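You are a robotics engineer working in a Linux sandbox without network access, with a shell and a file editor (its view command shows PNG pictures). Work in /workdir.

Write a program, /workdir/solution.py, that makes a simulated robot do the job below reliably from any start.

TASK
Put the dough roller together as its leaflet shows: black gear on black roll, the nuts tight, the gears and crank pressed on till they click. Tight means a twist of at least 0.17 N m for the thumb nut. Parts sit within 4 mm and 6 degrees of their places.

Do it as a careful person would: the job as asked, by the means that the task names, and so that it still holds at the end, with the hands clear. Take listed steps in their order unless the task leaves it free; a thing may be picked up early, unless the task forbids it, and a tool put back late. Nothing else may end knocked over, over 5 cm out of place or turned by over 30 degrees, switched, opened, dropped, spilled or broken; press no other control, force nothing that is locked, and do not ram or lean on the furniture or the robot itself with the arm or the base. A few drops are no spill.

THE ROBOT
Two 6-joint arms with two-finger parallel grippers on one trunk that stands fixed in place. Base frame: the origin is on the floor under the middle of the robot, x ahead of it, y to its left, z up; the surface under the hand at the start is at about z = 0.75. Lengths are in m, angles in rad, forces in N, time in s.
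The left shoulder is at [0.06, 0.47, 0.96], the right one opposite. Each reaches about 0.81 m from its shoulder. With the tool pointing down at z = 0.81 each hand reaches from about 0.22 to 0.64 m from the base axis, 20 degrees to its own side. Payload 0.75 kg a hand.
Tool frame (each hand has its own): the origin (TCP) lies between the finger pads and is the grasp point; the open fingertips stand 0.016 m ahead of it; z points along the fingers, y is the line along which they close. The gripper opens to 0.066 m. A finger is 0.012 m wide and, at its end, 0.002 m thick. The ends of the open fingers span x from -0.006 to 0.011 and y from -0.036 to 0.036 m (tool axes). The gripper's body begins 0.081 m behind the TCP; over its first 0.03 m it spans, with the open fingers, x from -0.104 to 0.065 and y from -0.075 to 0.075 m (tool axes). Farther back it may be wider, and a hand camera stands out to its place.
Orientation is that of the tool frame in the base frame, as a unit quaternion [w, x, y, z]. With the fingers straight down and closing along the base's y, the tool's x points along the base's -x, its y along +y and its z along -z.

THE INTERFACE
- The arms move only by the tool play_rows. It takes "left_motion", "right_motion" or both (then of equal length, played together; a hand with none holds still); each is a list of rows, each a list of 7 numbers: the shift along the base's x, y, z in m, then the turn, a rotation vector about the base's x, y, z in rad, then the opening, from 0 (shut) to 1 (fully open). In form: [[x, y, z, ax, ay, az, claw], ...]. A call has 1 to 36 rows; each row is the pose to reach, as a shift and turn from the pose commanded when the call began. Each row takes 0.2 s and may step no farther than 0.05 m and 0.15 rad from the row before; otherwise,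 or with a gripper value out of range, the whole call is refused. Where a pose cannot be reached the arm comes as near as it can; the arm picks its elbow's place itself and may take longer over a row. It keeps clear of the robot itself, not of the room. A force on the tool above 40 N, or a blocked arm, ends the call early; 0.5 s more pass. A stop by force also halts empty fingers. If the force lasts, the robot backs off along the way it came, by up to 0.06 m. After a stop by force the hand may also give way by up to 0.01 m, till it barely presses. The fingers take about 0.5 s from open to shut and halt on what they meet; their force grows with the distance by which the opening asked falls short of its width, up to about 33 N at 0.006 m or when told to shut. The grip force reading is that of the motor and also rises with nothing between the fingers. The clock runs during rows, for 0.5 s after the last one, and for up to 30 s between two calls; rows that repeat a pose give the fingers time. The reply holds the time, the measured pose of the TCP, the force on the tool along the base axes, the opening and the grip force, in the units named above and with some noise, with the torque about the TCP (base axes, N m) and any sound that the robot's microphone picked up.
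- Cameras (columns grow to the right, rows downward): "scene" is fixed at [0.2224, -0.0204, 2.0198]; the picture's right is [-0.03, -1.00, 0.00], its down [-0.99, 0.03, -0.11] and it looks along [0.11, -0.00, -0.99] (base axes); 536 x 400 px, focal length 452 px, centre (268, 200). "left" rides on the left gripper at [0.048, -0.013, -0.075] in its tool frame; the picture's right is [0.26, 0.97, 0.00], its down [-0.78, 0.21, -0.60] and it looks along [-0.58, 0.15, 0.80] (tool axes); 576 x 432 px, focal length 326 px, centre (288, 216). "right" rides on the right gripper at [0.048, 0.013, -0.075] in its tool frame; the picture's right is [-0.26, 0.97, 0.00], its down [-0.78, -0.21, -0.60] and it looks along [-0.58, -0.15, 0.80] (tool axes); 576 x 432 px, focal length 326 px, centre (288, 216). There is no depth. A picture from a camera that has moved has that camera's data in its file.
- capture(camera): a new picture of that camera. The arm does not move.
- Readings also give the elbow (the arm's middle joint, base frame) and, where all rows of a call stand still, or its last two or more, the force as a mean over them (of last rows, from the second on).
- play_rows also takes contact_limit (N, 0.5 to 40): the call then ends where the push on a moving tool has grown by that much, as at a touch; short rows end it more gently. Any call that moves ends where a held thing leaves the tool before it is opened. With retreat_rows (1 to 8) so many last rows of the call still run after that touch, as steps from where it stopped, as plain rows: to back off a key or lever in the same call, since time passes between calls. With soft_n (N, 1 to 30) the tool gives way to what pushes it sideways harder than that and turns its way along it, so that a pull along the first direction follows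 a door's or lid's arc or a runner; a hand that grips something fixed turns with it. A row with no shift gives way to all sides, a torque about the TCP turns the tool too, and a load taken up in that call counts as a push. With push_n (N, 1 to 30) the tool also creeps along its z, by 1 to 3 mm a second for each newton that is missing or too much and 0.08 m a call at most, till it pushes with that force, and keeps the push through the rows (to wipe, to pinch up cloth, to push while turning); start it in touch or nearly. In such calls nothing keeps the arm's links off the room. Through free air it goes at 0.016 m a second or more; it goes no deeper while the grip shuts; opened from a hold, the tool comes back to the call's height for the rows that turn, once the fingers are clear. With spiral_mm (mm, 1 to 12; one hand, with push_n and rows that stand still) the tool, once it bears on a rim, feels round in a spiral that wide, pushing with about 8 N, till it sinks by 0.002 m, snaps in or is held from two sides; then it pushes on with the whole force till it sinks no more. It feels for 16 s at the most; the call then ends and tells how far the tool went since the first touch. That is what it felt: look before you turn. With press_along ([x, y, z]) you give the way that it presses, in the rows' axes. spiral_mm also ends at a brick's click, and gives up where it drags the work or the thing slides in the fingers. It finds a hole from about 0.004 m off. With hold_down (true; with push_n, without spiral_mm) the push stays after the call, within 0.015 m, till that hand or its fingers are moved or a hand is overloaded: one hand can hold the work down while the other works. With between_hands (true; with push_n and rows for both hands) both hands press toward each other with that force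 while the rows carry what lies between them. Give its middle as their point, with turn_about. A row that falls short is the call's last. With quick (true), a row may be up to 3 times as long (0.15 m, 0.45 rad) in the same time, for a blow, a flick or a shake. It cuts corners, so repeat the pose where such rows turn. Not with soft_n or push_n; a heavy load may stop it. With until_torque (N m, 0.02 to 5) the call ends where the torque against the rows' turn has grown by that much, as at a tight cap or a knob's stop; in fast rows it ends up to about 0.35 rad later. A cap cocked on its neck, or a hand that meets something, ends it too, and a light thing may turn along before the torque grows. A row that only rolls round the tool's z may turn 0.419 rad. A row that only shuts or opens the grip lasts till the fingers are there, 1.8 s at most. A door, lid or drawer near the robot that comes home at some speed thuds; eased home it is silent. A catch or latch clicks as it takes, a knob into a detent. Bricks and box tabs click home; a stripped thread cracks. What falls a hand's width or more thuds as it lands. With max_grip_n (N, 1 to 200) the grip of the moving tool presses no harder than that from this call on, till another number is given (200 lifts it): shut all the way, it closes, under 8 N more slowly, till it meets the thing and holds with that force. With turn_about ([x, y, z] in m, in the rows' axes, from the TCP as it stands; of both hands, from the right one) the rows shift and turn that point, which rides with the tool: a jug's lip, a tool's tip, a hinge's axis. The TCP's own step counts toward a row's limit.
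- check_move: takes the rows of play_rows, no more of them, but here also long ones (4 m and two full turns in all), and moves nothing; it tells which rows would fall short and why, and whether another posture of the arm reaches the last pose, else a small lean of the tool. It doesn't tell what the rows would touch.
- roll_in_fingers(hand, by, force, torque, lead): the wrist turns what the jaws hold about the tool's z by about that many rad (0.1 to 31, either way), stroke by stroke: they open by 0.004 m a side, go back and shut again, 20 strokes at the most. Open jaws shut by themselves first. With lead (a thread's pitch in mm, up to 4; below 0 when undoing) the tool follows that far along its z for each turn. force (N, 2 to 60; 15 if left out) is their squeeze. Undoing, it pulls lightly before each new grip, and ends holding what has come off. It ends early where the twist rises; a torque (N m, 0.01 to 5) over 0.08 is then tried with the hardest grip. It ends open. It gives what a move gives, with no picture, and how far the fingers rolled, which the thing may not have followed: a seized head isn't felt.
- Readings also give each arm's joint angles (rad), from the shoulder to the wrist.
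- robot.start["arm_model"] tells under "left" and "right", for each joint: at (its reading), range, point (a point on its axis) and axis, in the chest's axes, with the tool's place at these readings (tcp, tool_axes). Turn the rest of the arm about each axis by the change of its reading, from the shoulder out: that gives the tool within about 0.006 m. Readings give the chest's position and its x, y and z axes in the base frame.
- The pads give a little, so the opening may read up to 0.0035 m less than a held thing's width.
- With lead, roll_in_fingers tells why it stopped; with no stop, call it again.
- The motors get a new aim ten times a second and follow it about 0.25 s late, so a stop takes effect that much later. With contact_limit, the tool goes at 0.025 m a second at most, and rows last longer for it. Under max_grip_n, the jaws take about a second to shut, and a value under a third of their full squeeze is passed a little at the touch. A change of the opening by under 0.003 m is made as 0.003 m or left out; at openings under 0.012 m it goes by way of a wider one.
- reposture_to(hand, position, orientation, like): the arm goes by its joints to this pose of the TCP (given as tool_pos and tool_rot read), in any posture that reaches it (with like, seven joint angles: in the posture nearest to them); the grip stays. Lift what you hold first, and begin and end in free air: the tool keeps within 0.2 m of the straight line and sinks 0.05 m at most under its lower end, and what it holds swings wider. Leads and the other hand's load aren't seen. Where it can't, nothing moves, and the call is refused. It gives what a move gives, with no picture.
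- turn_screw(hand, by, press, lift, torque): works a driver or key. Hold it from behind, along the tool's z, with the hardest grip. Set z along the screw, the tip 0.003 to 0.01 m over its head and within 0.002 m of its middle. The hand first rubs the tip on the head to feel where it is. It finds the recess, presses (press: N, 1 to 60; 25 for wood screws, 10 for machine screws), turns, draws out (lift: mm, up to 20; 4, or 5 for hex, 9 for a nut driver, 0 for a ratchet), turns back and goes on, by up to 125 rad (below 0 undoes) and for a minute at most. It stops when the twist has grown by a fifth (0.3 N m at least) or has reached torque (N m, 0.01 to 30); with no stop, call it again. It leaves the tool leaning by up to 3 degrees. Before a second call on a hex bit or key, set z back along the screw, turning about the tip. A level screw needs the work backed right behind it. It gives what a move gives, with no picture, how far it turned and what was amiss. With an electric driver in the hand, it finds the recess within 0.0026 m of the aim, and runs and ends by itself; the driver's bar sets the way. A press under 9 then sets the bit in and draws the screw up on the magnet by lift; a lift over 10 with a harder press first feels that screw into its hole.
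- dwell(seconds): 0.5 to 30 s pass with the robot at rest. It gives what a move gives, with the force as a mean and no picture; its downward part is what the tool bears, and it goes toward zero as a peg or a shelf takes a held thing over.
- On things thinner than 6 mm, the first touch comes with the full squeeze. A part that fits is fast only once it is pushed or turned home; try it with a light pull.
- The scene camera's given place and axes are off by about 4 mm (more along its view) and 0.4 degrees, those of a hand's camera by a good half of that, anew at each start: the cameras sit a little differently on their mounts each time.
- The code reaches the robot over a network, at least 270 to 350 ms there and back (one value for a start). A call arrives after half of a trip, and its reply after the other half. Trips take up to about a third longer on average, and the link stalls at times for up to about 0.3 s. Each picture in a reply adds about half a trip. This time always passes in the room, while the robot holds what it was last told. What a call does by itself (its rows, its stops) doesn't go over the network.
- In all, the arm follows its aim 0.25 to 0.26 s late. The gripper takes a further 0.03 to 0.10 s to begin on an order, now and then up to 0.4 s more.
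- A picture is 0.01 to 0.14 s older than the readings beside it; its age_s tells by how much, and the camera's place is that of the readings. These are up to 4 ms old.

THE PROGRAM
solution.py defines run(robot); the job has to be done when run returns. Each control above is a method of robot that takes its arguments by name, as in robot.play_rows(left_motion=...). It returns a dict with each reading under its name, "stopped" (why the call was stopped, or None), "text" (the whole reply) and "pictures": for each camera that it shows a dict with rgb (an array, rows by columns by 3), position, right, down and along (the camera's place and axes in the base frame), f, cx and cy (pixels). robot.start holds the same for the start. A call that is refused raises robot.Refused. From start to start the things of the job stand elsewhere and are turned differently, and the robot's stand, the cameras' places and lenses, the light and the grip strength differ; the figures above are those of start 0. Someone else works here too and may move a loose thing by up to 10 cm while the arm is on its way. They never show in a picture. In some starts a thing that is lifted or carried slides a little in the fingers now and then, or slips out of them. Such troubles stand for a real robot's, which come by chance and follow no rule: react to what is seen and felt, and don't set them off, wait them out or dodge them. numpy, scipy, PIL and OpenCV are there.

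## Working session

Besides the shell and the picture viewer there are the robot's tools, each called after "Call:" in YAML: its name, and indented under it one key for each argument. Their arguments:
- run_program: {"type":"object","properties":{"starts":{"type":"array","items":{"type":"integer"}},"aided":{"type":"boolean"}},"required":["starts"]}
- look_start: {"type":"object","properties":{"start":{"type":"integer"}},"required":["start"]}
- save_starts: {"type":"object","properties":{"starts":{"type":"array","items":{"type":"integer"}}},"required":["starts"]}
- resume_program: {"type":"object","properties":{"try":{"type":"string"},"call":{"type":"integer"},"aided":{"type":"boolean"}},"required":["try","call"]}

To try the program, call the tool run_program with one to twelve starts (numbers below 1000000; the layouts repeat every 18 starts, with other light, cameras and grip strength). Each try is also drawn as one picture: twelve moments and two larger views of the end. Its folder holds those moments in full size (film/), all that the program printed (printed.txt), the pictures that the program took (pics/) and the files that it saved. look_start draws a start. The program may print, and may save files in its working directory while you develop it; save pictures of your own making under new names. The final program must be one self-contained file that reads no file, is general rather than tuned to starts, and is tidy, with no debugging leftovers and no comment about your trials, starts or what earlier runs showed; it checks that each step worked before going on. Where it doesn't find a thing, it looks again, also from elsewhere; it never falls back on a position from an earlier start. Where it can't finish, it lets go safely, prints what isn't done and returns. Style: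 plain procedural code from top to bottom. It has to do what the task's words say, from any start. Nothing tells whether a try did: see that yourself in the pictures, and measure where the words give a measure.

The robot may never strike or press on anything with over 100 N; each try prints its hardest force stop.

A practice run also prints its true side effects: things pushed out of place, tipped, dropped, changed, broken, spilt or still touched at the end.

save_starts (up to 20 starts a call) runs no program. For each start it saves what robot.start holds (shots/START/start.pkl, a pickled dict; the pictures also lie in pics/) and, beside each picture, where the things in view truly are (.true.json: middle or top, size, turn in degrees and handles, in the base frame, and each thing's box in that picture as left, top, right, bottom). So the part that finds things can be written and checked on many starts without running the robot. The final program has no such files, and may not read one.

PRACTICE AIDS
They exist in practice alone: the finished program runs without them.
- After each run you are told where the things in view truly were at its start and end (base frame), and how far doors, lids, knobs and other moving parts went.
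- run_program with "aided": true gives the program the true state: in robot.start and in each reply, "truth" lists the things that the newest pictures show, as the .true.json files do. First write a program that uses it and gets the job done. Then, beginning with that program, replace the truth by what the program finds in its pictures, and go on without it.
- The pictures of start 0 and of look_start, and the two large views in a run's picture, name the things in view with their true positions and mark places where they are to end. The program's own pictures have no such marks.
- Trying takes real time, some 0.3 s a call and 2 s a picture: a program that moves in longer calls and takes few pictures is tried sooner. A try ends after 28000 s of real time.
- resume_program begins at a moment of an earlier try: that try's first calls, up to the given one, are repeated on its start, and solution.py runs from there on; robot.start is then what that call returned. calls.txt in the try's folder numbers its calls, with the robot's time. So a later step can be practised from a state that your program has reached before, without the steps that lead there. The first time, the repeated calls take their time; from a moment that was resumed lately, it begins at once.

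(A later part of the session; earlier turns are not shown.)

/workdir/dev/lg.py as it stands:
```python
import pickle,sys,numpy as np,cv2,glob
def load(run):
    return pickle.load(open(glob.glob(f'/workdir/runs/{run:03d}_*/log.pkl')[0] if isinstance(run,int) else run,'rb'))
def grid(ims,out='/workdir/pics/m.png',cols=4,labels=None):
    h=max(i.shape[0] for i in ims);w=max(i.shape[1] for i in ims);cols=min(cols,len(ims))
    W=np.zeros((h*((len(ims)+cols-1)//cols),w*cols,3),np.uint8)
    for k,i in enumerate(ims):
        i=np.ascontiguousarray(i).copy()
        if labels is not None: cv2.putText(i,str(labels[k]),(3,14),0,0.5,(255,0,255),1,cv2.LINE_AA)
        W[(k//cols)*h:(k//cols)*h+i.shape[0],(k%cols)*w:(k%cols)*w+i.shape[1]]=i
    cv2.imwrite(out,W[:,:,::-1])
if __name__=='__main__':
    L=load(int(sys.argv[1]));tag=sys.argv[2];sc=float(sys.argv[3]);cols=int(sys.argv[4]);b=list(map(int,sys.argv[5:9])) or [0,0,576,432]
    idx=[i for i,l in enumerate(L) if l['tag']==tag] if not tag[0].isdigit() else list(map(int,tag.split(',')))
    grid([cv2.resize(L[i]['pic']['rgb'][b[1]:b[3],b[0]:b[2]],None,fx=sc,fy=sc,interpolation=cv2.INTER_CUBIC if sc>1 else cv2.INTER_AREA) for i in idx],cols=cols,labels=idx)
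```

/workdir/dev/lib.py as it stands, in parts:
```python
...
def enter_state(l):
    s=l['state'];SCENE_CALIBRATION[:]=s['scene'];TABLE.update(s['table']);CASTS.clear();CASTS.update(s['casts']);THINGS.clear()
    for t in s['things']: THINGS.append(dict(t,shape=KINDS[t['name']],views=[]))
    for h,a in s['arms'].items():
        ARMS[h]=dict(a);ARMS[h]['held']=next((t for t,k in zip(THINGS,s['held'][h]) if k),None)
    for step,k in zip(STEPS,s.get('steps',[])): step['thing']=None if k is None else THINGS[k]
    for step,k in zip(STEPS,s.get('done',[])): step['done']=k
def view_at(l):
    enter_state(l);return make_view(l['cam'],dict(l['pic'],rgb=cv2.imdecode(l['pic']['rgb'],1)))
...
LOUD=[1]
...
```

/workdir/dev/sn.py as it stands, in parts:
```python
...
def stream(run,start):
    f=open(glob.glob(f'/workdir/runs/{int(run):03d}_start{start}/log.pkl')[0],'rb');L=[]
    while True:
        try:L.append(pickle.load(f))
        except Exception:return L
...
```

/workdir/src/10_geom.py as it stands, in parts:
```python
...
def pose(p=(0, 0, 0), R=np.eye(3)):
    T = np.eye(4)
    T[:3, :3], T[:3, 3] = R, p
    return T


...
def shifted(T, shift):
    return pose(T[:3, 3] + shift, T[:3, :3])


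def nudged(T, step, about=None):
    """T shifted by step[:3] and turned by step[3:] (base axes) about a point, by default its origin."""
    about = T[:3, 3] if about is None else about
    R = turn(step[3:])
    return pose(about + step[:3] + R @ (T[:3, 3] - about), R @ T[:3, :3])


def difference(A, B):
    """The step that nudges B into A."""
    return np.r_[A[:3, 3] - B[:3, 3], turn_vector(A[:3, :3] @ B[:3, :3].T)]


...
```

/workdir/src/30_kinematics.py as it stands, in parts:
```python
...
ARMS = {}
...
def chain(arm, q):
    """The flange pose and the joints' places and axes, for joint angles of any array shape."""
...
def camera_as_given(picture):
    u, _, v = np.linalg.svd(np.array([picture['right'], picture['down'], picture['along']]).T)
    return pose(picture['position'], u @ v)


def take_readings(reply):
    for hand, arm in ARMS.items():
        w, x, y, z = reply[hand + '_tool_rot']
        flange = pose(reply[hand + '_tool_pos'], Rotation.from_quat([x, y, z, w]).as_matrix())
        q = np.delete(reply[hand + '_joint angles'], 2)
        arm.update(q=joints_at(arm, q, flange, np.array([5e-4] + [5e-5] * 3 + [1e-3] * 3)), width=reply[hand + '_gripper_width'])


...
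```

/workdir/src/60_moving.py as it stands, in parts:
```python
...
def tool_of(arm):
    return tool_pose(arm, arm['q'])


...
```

```bash
cd /workdir && cat dev/x9.py dev/z3.py dev/hooks.py dev/lib.py
```

```text
def rub(arm, centre, point, way, size, radius, force, drag, rows):
    J = jacobian(arm, centre, point)
    along = np.outer(way, way)
    weights = np.block([[np.eye(3), 0 * along], [0 * along, min(size, 0.05) * (0.35 * np.eye(3) + 0.65 * along)]])
    A = weights @ J
    inverse = np.linalg.solve(A.T @ A + np.diag([1e-5, 10, 2e-3, 1e-5, 1e-5, 1e-5]), A.T @ weights)
    u = unit(np.cross(way, point - arm['shoulder']))
    angles = np.linspace(0, 2 * np.pi, rows + 1)[:, None]
    ring = np.cos(angles) * u + np.sin(angles) * np.cross(way, u)
    qs = centre + np.c_[radius * ring, np.sin(3 * angles) * way * min(0.4 * radius / size, 0.03)] @ inverse.T
    ways = np.clip(np.diff(np.vstack([arm['q'], qs]), axis=0) / 0.0006, -1, 1) * (1, 0, 1, 1, 1, 1)
    ways[0, 2] = 0
    band = BAND + BAND_PER_LOAD * np.abs(gravity_load(arm, centre))
    aims = resting_aim(arm, qs) + 0.9 * ways * band + GIVE * ((force * way + drag * np.cross(way, ring)) @ J[:3])
    last = resting_aim(arm, qs[-1]) + GIVE * (force * way @ J[:3])
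    return play({arm['hand']: np.vstack([aims, last])})

def sink(arm, way, depth=0.003):
    before = tool_of(arm)
    follow(arm, straight(arm, shifted(before, way * depth), 0.0016), hold=1)
    return (tool_of(arm)[:3, 3] - before[:3, 3]) @ way

def where(arm, T, way, entry):
    P = tool_of(arm) @ arm['held']['in hand']; d = difference(inv(frame_pose()) @ P, inv(frame_pose()) @ T)
    return '(%.1f %.1f z%.1f y%.1f)' % (d[0] * 1000, d[1] * 1000, (left_to_go(arm, T, way) - entry) * 1000, d[5] * 57)

def own(arm, T, way, entry, force, drag, rows):
    shape, log, centre = arm['held']['shape'], [], None
    for radius in (1.2, 2, 2.8, 3.6, 4.4, 0):
        while left_to_go(arm, T, way) > entry - 0.0055:
            gone = sink(arm, way); log.append('p' + where(arm, T, way, entry))
            if gone < 0.0012: break
        if left_to_go(arm, T, way) < entry - 0.0055 or not radius: break
        if centre is None: centre = arm['q']
        rub(arm, centre, leading_point(shape, tool_of(arm) @ arm['held']['in hand'], way), way, shape['radius'], radius * MM, force, drag, rows)
        log.append('r' + where(arm, T, way, entry))
    return ' '.join(log)

def builtin(arm, T, way, entry):
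    take_aim(arm)
    reply = play({arm['hand']: [arm['aim']] * 2}, push_n=3, spiral_mm=4, press_along=way.tolist())
    arm['aim'] = None
    return where(arm, T, way, entry) + ' ' + felt(arm) + ' ' + ' | '.join(NOW['extra'])[:300]

class Enough(Exception): pass
def enter(arm, place, step, entry):
    offsets = [(2, 0), (-2, 1), (1.5, -2)]
    for k in range(9):
        offset = np.r_[offsets[k // 3], 0] * MM; method = (1, 2, 0)[k % 3]
        if k == 8: pass
        T, way = hover(arm, shifted(place, offset), step, entry + 0.003)
        T = shifted(T, -T[:3, :3] @ place[:3, :3].T @ offset); before = arm['held']['in hand'].copy(); t = NOW['clock']; start = where(arm, T, way, entry)
        log = builtin(arm, T, way, entry) if method == 0 else own(arm, T, way, entry, *((4, 1.5, 16), (7, 3, 26))[method - 1])
        t = NOW['clock'] - t; deep = left_to_go(arm, T, way)
        see_held(arm, look(arm['hand']))
        pad = lambda H: difference(H @ inv(before) @ pose((0, 0, 0.01)), pose((0, 0, 0.01))) * [1000, 1000, 1000, 57, 57, 57]
        note('TRIAL', step['name'], 'm', method, 'depth', round((entry - left_to_go(arm, T, way)) * 1000, 1), 't', round(t), 'slid', pad(arm['held']['in hand']).round(1), start, log)
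        glide(arm, shifted(tool_of(arm), -way * (max(entry - deep, 0) + 0.006)), 0.004)
    raise Enough()

def experiment(robot):
    get_ready()
    names = {0: ('nut', 'block'), 2: ('bar', 'cover'), 4: ('block', 'nut'), 5: ('guard', 'cover'), 6: ('cover', 'block'), 8: ('bar', 'tray'), -1: ('guard', 'chute')}[start_id()]
    for name in names:
        steps = [step for step in STEPS if step['name'] == name]
        for attempt in range(5):
            try: work_on(steps)
            except Setback as s: note('SETBACK', s); recover()
            except Enough: recover(); break
            if NOW['clock'] > 1500: break
exec(open('dev/z2.py').read().split("if __name__")[0])
D=pickle.load(open('/tmp/cases.pkl','rb'))
for s,cs in ((6,(329,339,560,774)),(2,(209,323)),(0,(195,598)),(8,(182,))):
    L=[l for l in stream(20,s) if 'pic' in l]
    for c,name,P,l in D[s]:
        if c not in cs: continue
        k=[i for i,x in enumerate(L) if x['call']==c][0]
        for x in L[k-2:k+2]:
            v,F,th,d,eye,r=measure(x,name);arm=v['arm']
            cam=frame_pose()@inv(F)@v['T'];tool=tool_pose(arm,v['joints'][arm['hand']]);true=cam@inv(arm['mount'])
            e=difference(true,tool);J=jacobian(arm,arm['q'],tool[:3,3]);R=frame_pose()[:3,:3].T
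            print(s,x['call'],name,'seen',d.round(1),'tool err',(R@e[:3]*1000).round(1),(R@e[3:]*57).round(2),'joints',(np.linalg.solve(J,e)*1000).round(),'F',x['read'][arm['hand']+'_contact_force'],'w',x['read'][arm['hand']+'_gripper_width'])
        print()


# ======== dev hooks
import pickle, time, traceback, sys
np.set_printoptions(precision=2, suppress=True, linewidth=170)
LOGF = open('log.pkl', 'wb'); TR = open('trace.txt', 'w', buffering=1); NOW = dict(clock=0, calls=0, pics=0, read=None, truth=None)
def note(*a): print(f"[{NOW['calls']} {NOW['clock']:.0f}s cpu{time.process_time():.0f} p{NOW['pics']}]", *a, file=TR)
def keep(**d): pickle.dump(d, LOGF); LOGF.flush()
def state():
    return dict(arms={h: {k: v for k, v in a.items() if k not in ('held', 'sample view')} for h, a in ARMS.items()}, scene=SCENE_CALIBRATION.copy(), table=dict(TABLE), casts=dict(CASTS),
                things=[dict({k: v for k, v in t.items() if k not in ('shape', 'views', 'taken from')}, name=t['shape']['name']) for t in THINGS], held={h: [t is a['held'] for t in THINGS] for h, a in ARMS.items()},
                steps=[next((k for k, t in enumerate(THINGS) if t is step['thing']), None) for step in STEPS], done=[step['done'] for step in STEPS])
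class Spy:
    def __init__(s, r): s.r = r; s.Refused = r.Refused; s.start = r.start; NOW['read'] = r.start
    def __getattr__(s, name):
        def f(**kw):
            NOW['calls'] += 1
            try: r = getattr(s.r, name)(**kw)
            except s.Refused as e: NOW['calls'] -= 1; note('REFUSED', name, e, kw.get('like'), ARMS[kw['hand']]['q'] if 'hand' in kw else ''); raise
            if r.get('truth'): NOW['truth'] = r['truth']
            if name == 'capture':
                p = dict(r['pictures'][kw['camera']]); p['rgb'] = cv2.imencode('.png', p['rgb'])[1]
                keep(cam=kw['camera'], pic=p, read={k: v for k, v in NOW['read'].items() if k not in ('pictures', 'arm_model', 'truth')}, truth=r.get('truth'), state=state(), call=NOW['calls'], where=[f.name for f in traceback.extract_stack()[-7:-1]])
                NOW['pics'] += 1
            else:
                NOW['read'] = r; NOW['clock'] = r['clock']
                extra = [l for l in r['text'].split('\n') if not l.startswith(('left_', 'right_', 'clock', 'chest', 'left joints allow', 'right joints allow', 'stops so far')) and l.strip()]
                if r['stopped'] or extra or name not in ('play_rows', 'reposture_to'): note(name, r['stopped'], ' | '.join(extra)[:400])
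                NOW['extra'] = extra
            return r
        return f
def begin(robot):
    LINK['robot'] = r = Spy(robot)
    if 'BLOB' in globals():
        import base64, zlib
        s = pickle.loads(zlib.decompress(base64.b64decode(BLOB))); NOW['calls'] = s['call']; s = s['state']
        start = r.dwell(seconds=0.5); set_up_arms(dict(start, pictures={h: r.capture(camera=h)['pictures'][h] for h in ('left', 'right')}))
        SCENE_CALIBRATION[:] = s['scene']; TABLE.update(s['table']); CASTS.update(s['casts'])
        for t in s['things']: THINGS.append(dict(t, shape=KINDS[t['name']], views=[]))
        for h, a in ARMS.items():
            a.update(s['arms'][h]); a['aim'] = None
            a['held'] = next((t for t, k in zip(THINGS, s['held'][h]) if k), None)
        take_readings(start)
        for h, a in ARMS.items():
            w = a['width']; a['width'] = OPEN; a['sample view'] = dict(look(h), image=None); a['width'] = w
        for step, k in zip(STEPS, s.get('steps', [])): step['thing'] = None if k is None else THINGS[k]
        for step, k in zip(STEPS, s.get('done', [])): step['done'] = k
    else: set_up_arms(robot.start)
def run(robot):
    begin(robot)
    try: experiment(robot)
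    except BaseException: note(traceback.format_exc()); print('EXC', traceback.format_exc().split('\n')[-2][:150])
    keep(cam='state', state=state())
NAMES={'frame':'roller frame','tray':'flour catcher','guard':'finger guard','chute':'feed chute','block':'bearing block','bar':'clamp bar','cover':'gear cover','nut':'thumb nut','white gear':'white roll gear','black gear':'black roll gear','drive roll':'drive roll','idler roll':'idler roll','crank':'crank'}
TRUTH = {}; SNAPS = []
def truth_of(name, c):
    tt = [t for t in (NOW['truth'] or []) if NAMES[name] in t['name']]
    return min(tt, key=lambda t: norm(c - t['centre'])) if tt else None
def truth_error(shape, T):
    c = apply(T, shape['middle']); t = truth_of(shape['name'], c)
    return f"at {np.round(c * 1000)} up {T[2, :3]}" + (f" err {np.round((c - t['centre']) * 1000)} tilt {t.get('tilt')}" if t else '')
def truth_seat(step):
    f = truth_of('frame', np.zeros(3)); c = apply(frame_pose() @ step['T'], KINDS[step['name']]['middle']); t = truth_of(step['name'], c)
    if not (f and t): return None
    F = pose(np.array(f['centre']) * (1, 1, 0) + 0.75 * EZ, frame_pose()[:3, :3])
    return np.round((apply(inv(F), t['centre']) - apply(step['T'], KINDS[step['name']]['middle'])) * 1000, 1), t.get('tilt'), t.get('turn')
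def snap(tag, views, shape, seen, others=()):
    for view, T in zip(views, seen):
        im = (255 * (np.clip((view['image'] / 15.) ** 2 - 8, 0, 255) / 255) ** 0.8).astype(np.uint8)
        idx = edges_in_view(view, shape, T, others)[0]
        keep(cam='snap', tag=tag + ' ' + shape['name'], call=NOW['calls'], jpg=cv2.imencode('.jpg', im, [cv2.IMWRITE_JPEG_QUALITY, 88])[1], uv=project(view, apply(T, shape['edge'][idx]))[0].astype(np.float32))
def pic(tag, hand):
    v = look(hand); im = (255 * (np.clip((v['image'] / 15.) ** 2 - 8, 0, 255) / 255) ** 0.8).astype(np.uint8)
    keep(cam='snap', tag=tag, call=NOW['calls'], jpg=cv2.imencode('.jpg', im, [cv2.IMWRITE_JPEG_QUALITY, 88])[1], uv=np.zeros((0, 2))); return v
def in_frame(arm): return apply(inv(frame_pose()), tool_of(arm)[:3, 3]) * 1000
def felt(arm): r = NOW['read']; h = arm['hand']; return f"F {r[h + '_contact_force']} T {r[h + '_torque']} w {r[h + '_gripper_width']} g {r[h + '_grasp_force']}"
def truths(name): return [(np.round(np.array(t['centre']) * 1000, 1), {k: v for k, v in t.items() if k not in ('centre', 'name', 'size', 'box', 'boxes', 'top')}) for t in NOW['truth'] or [] if NAMES[name] in t['name']]
FORCE_SECOND = []
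import sys,glob,time,pickle; sys.path.insert(0,'/workdir/dev')
for f in sorted(glob.glob('/workdir/src/*.py')): exec(compile(open(f).read(),f,'exec'))
from lg import load,grid
np.set_printoptions(precision=2,suppress=True,linewidth=170)
def show(view,items,sc=1,size=None,centre=None,others=(),cols=((255,0,255),(0,255,0),(0,200,255))):
    im=np.clip((view['image']/15.)**2-8,0,255);im=(255*(im/255)**0.8).astype(np.uint8)
    im[view['free']==0]=im[view['free']==0]*[1,0.8,0.8]
    if size is None: o=np.zeros(2);size=im.shape[1::-1]
    else:
        if centre is None: centre=project(view,apply(items[0][1],items[0][0]['middle']))[0]
        o=np.array(centre)-np.array(size)/2
    im=cv2.warpAffine(im,np.array([[sc,0,-o[0]*sc],[0,sc,-o[1]*sc]]),(int(size[0]*sc),int(size[1]*sc)),flags=cv2.INTER_CUBIC)
    for it in items:
        sh,T=it[:2];idx=edges_in_view(view,sh,T,[t for t in others if t['T'] is not T])[0]
        if len(idx)==0: continue
        for p in (project(view,apply(T,sh['edge'][idx]))[0]-o)*sc: cv2.circle(im,tuple(int(x) for x in np.round(p*16)),int(8+3*min(sc,2)),cols[it[2] if len(it)>2 else 0],-1,cv2.LINE_AA,4)
    return im
def views11(n):
    L=load(f'/workdir/runs/011_start{n}/log.pkl');CASTS.clear();THINGS.clear();set_up_arms(L[0]['start']);return L
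def view_of(l):
    take_readings(l['read']);return make_view(l['cam'],l['pic'])
def calibrated(n):
    L=views11(n);c,s,T=pickle.load(open(f'/workdir/dev/cal{n}.pkl','rb'));SCENE_CALIBRATION[:]=s
    for h in c: ARMS[h]['calibration'],ARMS[h]['mount']=c[h]
    V=[view_of(l) for l in L[1:]]
    for v,l in zip(V,L[1:]): v['tag']=l['tag'];v['l']=l
    return V,T
def rect(V,T,lo,hi,z,sc=2,step=20):
    # best-view mosaic on plane z of frame T (mm); picture right=+x, up=+y
    a=np.arange(lo[0],hi[0],1/sc);b=np.arange(hi[1],lo[1],-1/sc)
    P=apply(T,np.insert(np.stack(np.meshgrid(a,b),-1),2,z,axis=2)*MM);best=np.zeros(P.shape[:2]);out=np.zeros(P.shape,np.uint8)
    for v in V:
        uv,d=project(v,P);r=v['T'][:3,3]-P;w=in_sight(v,P)*v['f']/norm(r)*unit(r)[...,2]**4
        im=pixels(v['image'],uv);out[w>best]=im[w>best];best=np.maximum(best,w)
    out=(255*(np.clip((out/15.)**2-8,0,255)/255)**0.8).astype(np.uint8)
    for x in np.arange(np.ceil(lo[0]/step)*step,hi[0],step):
        for y in np.arange(np.ceil(lo[1]/step)*step,hi[1],step): cv2.circle(out,(int((x-lo[0])*sc),int((hi[1]-y)*sc)),1,(255,0,255),-1)
        if x%(2*step)==0: cv2.putText(out,f'{x:.0f}',(int((x-lo[0])*sc)-10,out.shape[0]-3),0,0.35,(0,0,255),1,cv2.LINE_AA)
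    for y in np.arange(np.ceil(lo[1]/step)*step,hi[1],step):
        if y%(2*step)==0: cv2.putText(out,f'{y:.0f}',(1,int((hi[1]-y)*sc)+4),0,0.35,(0,0,255),1,cv2.LINE_AA)
    return out
def flat(x,y,yaw=-90,z=0.75): return pose((x,y,z),turn(EZ*np.radians(yaw)))
from sn import stream
def enter_state(l):
    s=l['state'];SCENE_CALIBRATION[:]=s['scene'];TABLE.update(s['table']);CASTS.clear();CASTS.update(s['casts']);THINGS.clear()
    for t in s['things']: THINGS.append(dict(t,shape=KINDS[t['name']],views=[]))
    for h,a in s['arms'].items():
        ARMS[h]=dict(a);ARMS[h]['held']=next((t for t,k in zip(THINGS,s['held'][h]) if k),None)
    for step,k in zip(STEPS,s.get('steps',[])): step['thing']=None if k is None else THINGS[k]
    for step,k in zip(STEPS,s.get('done',[])): step['done']=k
def view_at(l):
    enter_state(l);return make_view(l['cam'],dict(l['pic'],rgb=cv2.imdecode(l['pic']['rgb'],1)))
def note(*a): print(*a) if LOUD[0] else None
LOUD=[1]
def snap(*a): pass
def truth_error(*a): return ''
```

```bash
cd /workdir && cat dev/z2.py | head -40; cat > dev/z4.py <<'E'
from lib import *
LOUD[0]=0
for s in (0,2,4,5,6,8,23):
    L=[l for l in stream(20,s) if 'pic' in l and l['cam']!='scene']
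    for l in L[::max(len(L)//6,1)]:
        enter_state(l);arm=ARMS[l['cam']];q0=arm['q'].copy();t0=tool_of(arm)
        take_readings(l['read']);t1=tool_of(arm)
        v=view_at(l);arm=ARMS[l['cam']];t2=tool_of(arm)
        print(s,l['call'],l['cam'],'state-read',difference(t0,t1)*[1e3,1e3,1e3,57,57,57],'after-before',difference(t2,t0)*[1e3,1e3,1e3,57,57,57],'given mount',(arm['given mount'][:3,3]*1000).round(1))
E
cd dev && python3 z4.py
```

```text
exec(open('dev/lib.py').read());LOUD[0]=0
import re
def cases(run,s):
    L=[l for l in stream(run,s) if 'pic' in l];out=[]
    for t in open(f'runs/{run:03d}_start{s}/trace.txt'):
        m=re.search(r'^\[(\d+) .*TRIAL (\w+) m (\d) depth (\S+) t (\d+) slid \[(.*?)\]',t)
        if not m: continue
        sl=np.abs([float(x) for x in m.group(6).split()]);P=[float(x) for x in re.findall(r'\((-?[\d.]+) (-?[\d.]+) z(-?[\d.]+) y',t)[-1]]
        if float(m.group(4))>5 and sl[3:].max()<4.7 and np.hypot(*P[:2])<4 and m.group(2) not in('cover','tray'):
            out.append((int(m.group(1)),m.group(2),P,[l for l in L if l['call']==int(m.group(1))][0]))
    return out
def measure(l,name):
    v=view_at(l);arm=ARMS[l['cam']];th=arm['held'];th['grasp']=dict(cost=0);see_held(arm,v);F=frame_seen(v)
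    P=inv(F)@th['T'];st=min([s for s in STEPS if s['name']==name],key=lambda s:norm(s['T'][:2,3]-P[:2,3]))
    return v,F,th,(P[:3,3]-st['T'][:3,3])*1000,apply(inv(F),v['T'][:3,3])*1000-P[:3,3]*1000,turn_vector(aligned(th['shape'],P,st['T'])[:3,:3])*57
if __name__=='__main__':
  D={s:cases(20,s) for s in (0,2,4,5,6,8,23)};pickle.dump(D,open('/tmp/cases.pkl','wb'))
  for s in D:
    for c,name,P,l in D[s]:
        v,F,th,d,eye,r=measure(l,name)
        print(s,c,name,l['cam'][0],'read',P[:2],'seen',d.round(1),'eye',eye.round(),'rot',r.round(1))
0 7 left state-read [0. 0. 0. 0. 0. 0.] after-before [ 0.21  0.   -0.54  0.04 -0.12 -0.05] given mount [ 47.6 -13.2 -74.8]
0 72 left state-read [0. 0. 0. 0. 0. 0.] after-before [ 0.49  0.03 -0.49  0.02 -0.06 -0.04] given mount [ 47.6 -13.2 -74.8]
0 167 right state-read [0. 0. 0. 0. 0. 0.] after-before [ 1.25  1.05 -0.47  0.07 -0.13  0.07] given mount [ 47.2  13.2 -74.7]
0 298 right state-read [0. 0. 0. 0. 0. 0.] after-before [ 1.61  0.18 -0.73 -0.13 -0.24  0.11] given mount [ 47.2  13.2 -74.7]
0 432 left state-read [0. 0. 0. 0. 0. 0.] after-before [ 0.9  -0.38 -0.16  0.1  -0.12 -0.08] given mount [ 47.6 -13.2 -74.8]
0 582 right state-read [0. 0. 0. 0. 0. 0.] after-before [ 1.65  1.46 -0.41  0.12 -0.26  0.12] given mount [ 47.2  13.2 -74.7]
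2 7 left state-read [0. 0. 0. 0. 0. 0.] after-before [-0.41  0.85  0.54 -0.02 -0.02 -0.07] given mount [ 46.9 -12.1 -73.9]
2 50 right state-read [0. 0. 0. 0. 0. 0.] after-before [-2.67 -0.28 -1.24 -0.02  0.2   0.06] given mount [ 48.8  12.9 -74.4]
2 100 right state-read [0. 0. 0. 0. 0. 0.] after-before [-0.53 -1.09 -0.53  0.05 -0.08  0.03] given mount [ 48.8  12.9 -74.4]
2 172 right state-read [0. 0. 0. 0. 0. 0.] after-before [-1.1   1.07  0.57  0.08 -0.06  0.06] given mount [ 48.8  12.9 -74.4]
2 269 right state-read [0. 0. 0. 0. 0. 0.] after-before [-1.7   0.48  0.26  0.01 -0.09  0.04] given mount [ 48.8  12.9 -74.4]
2 365 right state-read [0. 0. 0. 0. 0. 0.] after-before [-2.01  0.15  0.08 -0.01 -0.12  0.09] given mount [ 48.8  12.9 -74.4]
2 474 right state-read [0. 0. 0. 0. 0. 0.] after-before [-1.94  0.72 -0.01  0.02 -0.06  0.07] given mount [ 48.8  12.9 -74.4]
4 7 left state-read [0. 0. 0. 0. 0. 0.] after-before [-0.11  0.29  0.25 -0.08 -0.   -0.06] given mount [ 47.3 -12.5 -74.5]
4 45 right state-read [0. 0. 0. 0. 0. 0.] after-before [-0.76 -0.   -0.42  0.04 -0.08 -0.05] given mount [ 48.2  13.  -74.9]
4 89 right state-read [0. 0. 0. 0. 0. 0.] after-before [-0.75 -0.05  0.02  0.08 -0.09 -0.07] given mount [ 48.2  13.  -74.9]
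4 147 right state-read [0. 0. 0. 0. 0. 0.] after-before [-1.03  0.28 -0.3  -0.04 -0.02 -0.05] given mount [ 48.2  13.  -74.9]
4 262 right state-read [0. 0. 0. 0. 0. 0.] after-before [-1.13  0.92  0.03  0.01 -0.08 -0.01] given mount [ 48.2  13.  -74.9]
4 328 right state-read [0. 0. 0. 0. 0. 0.] after-before [-0.71 -0.36 -0.3  -0.05 -0.03 -0.06] given mount [ 48.2  13.  -74.9]
4 426 right state-read [0. 0. 0. 0. 0. 0.] after-before [-0.56  0.99 -0.2  -0.   -0.04 -0.05] given mount [ 48.2  13.  -74.9]
5 7 left state-read [0. 0. 0. 0. 0. 0.] after-before [ 0.31 -0.07 -0.44 -0.02 -0.05  0.04] given mount [ 47.9 -13.2 -74.4]
5 45 right state-read [0. 0. 0. 0. 0. 0.] after-before [ 0.6   1.57  0.05 -0.08  0.1  -0.04] given mount [ 47.2  13.3 -74.6]
5 90 right state-read [0. 0. 0. 0. 0. 0.] after-before [-0.13  0.69  0.09 -0.16 -0.   -0.03] given mount [ 47.2  13.3 -74.6]
5 154 left state-read [0. 0. 0. 0. 0. 0.] after-before [-0.72 -0.5   0.29 -0.07 -0.02  0.01] given mount [ 47.9 -13.2 -74.4]
5 240 left state-read [0. 0. 0. 0. 0. 0.] after-before [-0.53 -0.89  0.14  0.01  0.01 -0.  ] given mount [ 47.9 -13.2 -74.4]
5 320 right state-read [0. 0. 0. 0. 0. 0.] after-before [-0.17  0.98  0.23 -0.13 -0.02  0.06] given mount [ 47.2  13.3 -74.6]
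5 400 right state-read [0. 0. 0. 0. 0. 0.] after-before [-0.07  1.15  0.3  -0.12 -0.07  0.04] given mount [ 47.2  13.3 -74.6]
6 7 left state-read [0. 0. 0. 0. 0. 0.] after-before [ 0.46  0.52 -0.61  0.06  0.03  0.  ] given mount [ 48.1 -13.3 -74.4]
6 76 right state-read [0. 0. 0. 0. 0. 0.] after-before [-0.23  0.42 -0.44 -0.01  0.06 -0.03] given mount [ 46.6  12.8 -74.6]
6 204 right state-read [0. 0. 0. 0. 0. 0.] after-before [ 2.06  0.66 -0.18  0.07  0.08  0.04] given mount [ 46.6  12.8 -74.6]
6 341 right state-read [0. 0. 0. 0. 0. 0.] after-before [ 2.22  0.9  -0.1   0.13  0.03  0.07] given mount [ 46.6  12.8 -74.6]
6 475 right state-read [0. 0. 0. 0. 0. 0.] after-before [ 1.89  0.04 -1.    0.03  0.04 -0.05] given mount [ 46.6  12.8 -74.6]
6 623 right state-read [0. 0. 0. 0. 0. 0.] after-before [0.3  1.02 0.38 0.   0.15 0.04] given mount [ 46.6  12.8 -74.6]
6 788 right state-read [0. 0. 0. 0. 0. 0.] after-before [2.22 0.21 0.09 0.06 0.12 0.  ] given mount [ 46.6  12.8 -74.6]
8 7 left state-read [0. 0. 0. 0. 0. 0.] after-before [ 0.26  0.55 -0.16 -0.06 -0.05  0.06] given mount [ 47.3 -13.  -74.3]
8 49 right state-read [0. 0. 0. 0. 0. 0.] after-before [-1.01  0.28 -0.46 -0.11  0.11 -0.07] given mount [ 47.9  13.3 -74.6]
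8 98 left state-read [0. 0. 0. 0. 0. 0.] after-before [ 0.14 -0.17  0.55  0.01 -0.06 -0.02] given mount [ 47.3 -13.  -74.3]
8 164 right state-read [0. 0. 0. 0. 0. 0.] after-before [-0.55  1.27  0.11 -0.04  0.17 -0.07] given mount [ 47.9  13.3 -74.6]
8 261 right state-read [0. 0. 0. 0. 0. 0.] after-before [-0.56  1.57  0.35  0.02  0.13 -0.02] given mount [ 47.9  13.3 -74.6]
8 336 right state-read [0. 0. 0. 0. 0. 0.] after-before [-0.84  0.31  0.09 -0.11  0.04 -0.05] given mount [ 47.9  13.3 -74.6]
8 382 right state-read [0. 0. 0. 0. 0. 0.] after-before [-0.55  0.46 -0.77  0.04  0.03 -0.07] given mount [ 47.9  13.3 -74.6]
23 7 left state-read [0. 0. 0. 0. 0. 0.] after-before [-0.18  0.27  0.53 -0.06 -0.03  0.04] given mount [ 47.6 -12.  -74.3]
23 50 right state-read [0. 0. 0. 0. 0. 0.] after-before [-0.82 -1.13 -0.47 -0.07  0.25 -0.09] given mount [ 48.1  12.3 -74.6]
23 117 right state-read [0. 0. 0. 0. 0. 0.] after-before [-0.23 -0.49  0.1   0.02 -0.   -0.03] given mount [ 48.1  12.3 -74.6]
23 184 left state-read [0. 0. 0. 0. 0. 0.] after-before [-0.79  0.69 -0.71 -0.1  -0.03 -0.06] given mount [ 47.6 -12.  -74.3]
23 279 left state-read [0. 0. 0. 0. 0. 0.] after-before [ 0.07 -0.45 -0.2  -0.03 -0.02 -0.01] given mount [ 47.6 -12.  -74.3]
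23 364 right state-read [0. 0. 0. 0. 0. 0.] after-before [-1.46 -1.12 -0.32 -0.13  0.08 -0.1 ] given mount [ 48.1  12.3 -74.6]
23 483 right state-read [0. 0. 0. 0. 0. 0.] after-before [-0.85 -0.69  0.29 -0.03  0.11 -0.01] given mount [ 48.1  12.3 -74.6]
```

```bash
cd /workdir && cat > dev/z5.py <<'E'
from lib import *
from scipy.optimize import least_squares
LOUD[0]=0
for s in (0,2,6,23):
  A=[l for l in stream(20,s) if 'pic' in l and l['cam']!='scene']
  for h in ('left','right'):
    L=[l for l in A if l['cam']==h]
    F=[];G=[];E=[]
    for l in L:
        enter_state(l);arm=ARMS[h];T=chain(arm,arm['q'])[0];F.append(T);G.append(camera_as_given(l['pic']))
        r=l['read'];w,x,y,z=r[h+'_tool_rot'];P=pose(r[h+'_tool_pos'],Rotation.from_quat([x,y,z,w]).as_matrix())
        E.append(difference(P,chain(arm,np.delete(r[h+'_joint angles'],2))[0]))
    M0=arm['given mount']
    def res(x,mode):
        out=[]
        for T,g in zip(F,G):
            C=T@nudged(M0,x[:6])
            if mode==1: C=shifted(C,x[6:9])
            if mode==2: C=nudged(C,x[6:12])
            if mode==3: C=nudged(C,x[6:12],np.zeros(3))
            out.append(difference(g,C)*[1e3,1e3,1e3,200,200,200])
        return np.ravel(out)
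    print(s,h,len(L),'read vs joints',(np.mean(E,0)*1000).round(2),(np.std(E,0)*1000).round(2))
    for mode in range(4):
        r=least_squares(res,np.zeros(12),args=(mode,),x_scale=1e-3);print('   ',mode,r.fun.reshape(-1,6).std(0).round(2),(r.x*1000).round(1))
E
cd dev && python3 z5.py; python3 - <<'E'
import json;print(open('/workdir/start0/pics/000_right.json').read()[:900])
E
```

```text
0 left 51 read vs joints [-0.03 -0.05  0.01 -0.21  0.12  0.83] [0.27 0.29 0.35 1.22 1.11 1.23]
    0 [0.21 0.26 0.32 0.18 0.17 0.13] [-0.2  0.5  0.3 -0.8  0.4  1.   0.   0.   0.   0.   0.   0. ]
    1 [0.16 0.19 0.32 0.18 0.17 0.13] [ 0.1  0.6 -0.3 -0.8  0.4  1.   0.1 -0.5 -0.6  0.   0.   0. ]
    2 [0.16 0.19 0.32 0.18 0.16 0.13] [ 0.1  0.6 -0.3 -0.5  0.5  1.5  0.1 -0.5 -0.6  0.2 -1.   0.7]
    3 [0.17 0.19 0.33 0.18 0.16 0.13] [ 0.1  0.6 -0.3 -0.6  0.5  1.1  0.7 -0.5 -0.8  0.1 -0.7  0.2]
0 right 99 read vs joints [-0.   -0.01  0.07  0.01  0.3  -1.12] [0.26 0.29 0.36 1.44 1.25 1.28]
    0 [0.24 0.27 0.33 0.23 0.17 0.16] [ 0.7 -0.7  0.   0.6  1.4 -1.   0.   0.   0.   0.   0.   0. ]
    1 [0.15 0.19 0.31 0.23 0.17 0.16] [ 0.5 -0.6 -0.4  0.6  1.4 -1.   0.5  0.6 -0.4  0.   0.   0. ]
    2 [0.15 0.19 0.31 0.22 0.16 0.16] [ 0.5 -0.6 -0.4  0.8  0.9 -0.4  0.5  0.6 -0.4 -0.1 -1.4  0.6]
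    3 [0.16 0.19 0.32 0.22 0.16 0.17] [ 0.5 -0.6 -0.3  0.7  1.  -1.   1.5  0.7 -0.8  0.1 -1.1 -0. ]
2 left 18 read vs joints [-0.   -0.07  0.04  0.04  0.63  1.25] [0.23 0.31 0.4  1.05 1.27 1.41]
    0 [0.3  0.31 0.25 0.16 0.16 0.11] [ 0.6 -0.8 -0.6  0.4  0.2  0.1  0.   0.   0.   0.   0.   0. ]
    1 [0.18 0.17 0.23 0.16 0.16 0.11] [ 0.9 -0.6 -1.3  0.4  0.2  0.1  0.6  0.4 -0.8  0.   0.   0. ]
    2 [0.18 0.17 0.23 0.13 0.16 0.11] [ 0.9 -0.6 -1.3  0.6 -0.  -1.1  0.6  0.4 -0.8  0.  -0.5 -1.3]
    3 [0.19 0.16 0.21 0.15 0.16 0.11] [ 0.9 -0.6 -1.3  0.3  0.2 -0.1  0.9  0.6 -1.   0.1 -0.3 -0.1]
2 right 87 read vs joints [-0.01  0.03  0.08  0.11  0.35 -0.76] [0.28 0.28 0.35 1.12 1.19 1.09]
    0 [0.37 0.27 0.45 0.22 0.2  0.14] [-1.6 -0.3 -0.1 -0.3  0.9 -0.9  0.   0.   0.   0.   0.   0. ]
    1 [0.17 0.18 0.43 0.22 0.2  0.14] [-1.1 -0.2 -0.5 -0.3  0.9 -0.9 -1.   0.1 -0.4  0.   0.   0. ]
    2 [0.17 0.18 0.43 0.22 0.19 0.14] [-1.1 -0.2 -0.5 -0.3  0.7 -1.1 -1.   0.1 -0.4  0.1 -0.6 -0.4]
    3 [0.16 0.17 0.42 0.22 0.19 0.14] [-1.1 -0.2 -0.5 -0.4  0.7 -0.7 -0.6  0.4 -0.5  0.4 -0.4  0.1]
6 left 14 read vs joints [-0.06 -0.02  0.   -0.38  0.4   0.52] [0.27 0.38 0.39 1.51 1.16 1.13]
    0 [0.23 0.21 0.35 0.15 0.25 0.08] [-0.6  1.  -0.2  0.  -0.4 -0.1  0.   0.   0.   0.   0.   0. ]
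    1 [0.15 0.16 0.32 0.15 0.25 0.08] [-0.4  0.7 -0.7  0.  -0.4 -0.1 -0.4 -0.6 -0.7  0.   0.   0. ]
    2 [0.15 0.16 0.32 0.14 0.24 0.09] [-0.4  0.7 -0.7 -0.2  0.1  0.6 -0.4 -0.6 -0.7  0.2  1.   0.7]
    3 [0.12 0.15 0.3  0.14 0.24 0.09] [-0.4  0.7 -0.8 -0.1  0.   0.5 -1.4 -0.8 -0.3 -0.   1.1  0.5]
6 right 145 read vs joints [ 0.    0.02  0.07  0.06  0.34 -0.69] [0.29 0.29 0.36 1.28 1.02 1.15]
    0 [0.42 0.37 0.41 0.17 0.15 0.14] [ 1.7 -0.2  0.2  0.9 -1.1  0.   0.   0.   0.   0.   0.   0. ]
    1 [0.17 0.16 0.37 0.17 0.15 0.14] [ 1.2 -0.2 -0.6  0.9 -1.1  0.   1.   0.2 -0.7  0.   0.   0. ]
    2 [0.17 0.16 0.37 0.15 0.13 0.14] [ 1.2 -0.2 -0.6  0.7 -0.5  0.7  1.   0.2 -0.7  0.   1.   0.7]
    3 [0.18 0.16 0.37 0.16 0.14 0.14] [ 1.2 -0.2 -0.6  0.8 -0.7  0.2  0.2  0.1 -0.4 -0.1  0.8  0.2]
23 left 54 read vs joints [ 0.01 -0.04 -0.02 -0.67 -0.03  0.54] [0.29 0.29 0.39 1.17 1.33 1.42]
    0 [0.27 0.23 0.39 0.47 0.15 0.26] [ 0.3 -0.7 -0.5 -0.4 -1.3 -0.5  0.   0.   0.   0.   0.   0. ]
    1 [0.19 0.22 0.38 0.47 0.15 0.26] [ 0.  -0.6 -0.7 -0.4 -1.3 -0.5 -0.   0.5 -0.4  0.   0.   0. ]
    2 [0.19 0.22 0.38 0.48 0.14 0.25] [ 0.  -0.6 -0.7 -0.5 -1.  -0.1 -0.   0.5 -0.4 -1.   0.3 -0.4]
    3 [0.18 0.22 0.38 0.47 0.14 0.25] [ 0.1 -0.6 -0.7 -0.5 -1.  -0.4 -0.2  0.1 -0.3 -0.6  0.1 -0.4]
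23 right 49 read vs joints [-0.03 -0.   -0.02  0.14  0.43 -0.75] [0.27 0.24 0.44 1.14 1.17 0.99]
    0 [0.32 0.28 0.28 0.15 0.24 0.14] [-0.7  0.6 -0.3 -1.7 -1.3  0.1  0.   0.   0.   0.   0.   0. ]
    1 [0.18 0.14 0.24 0.15 0.24 0.14] [-0.4  0.4 -0.4 -1.7 -1.3  0.1 -0.5 -0.6 -0.4  0.   0.   0. ]
    2 [0.18 0.14 0.24 0.15 0.23 0.15] [-0.4  0.4 -0.4 -1.2 -1.1 -0.2 -0.5 -0.6 -0.4 -0.7  0.5 -0.6]
    3 [0.19 0.15 0.23 0.14 0.24 0.15] [-0.4  0.3 -0.4 -1.4 -1.  -0.1 -1.  -0.9 -0.2 -0.4  0.5 -0.3]
{"position": [0.2665, -0.1515, 1.1267], "right": [0.2537, 0.9672, -0.0105], "down": [0.7801, -0.1983, 0.5935], "along": [0.5719, -0.1587, -0.8048], "f": 326.3, "cx": 288.0, "cy": 216.0, "age_s": 0.053}
```

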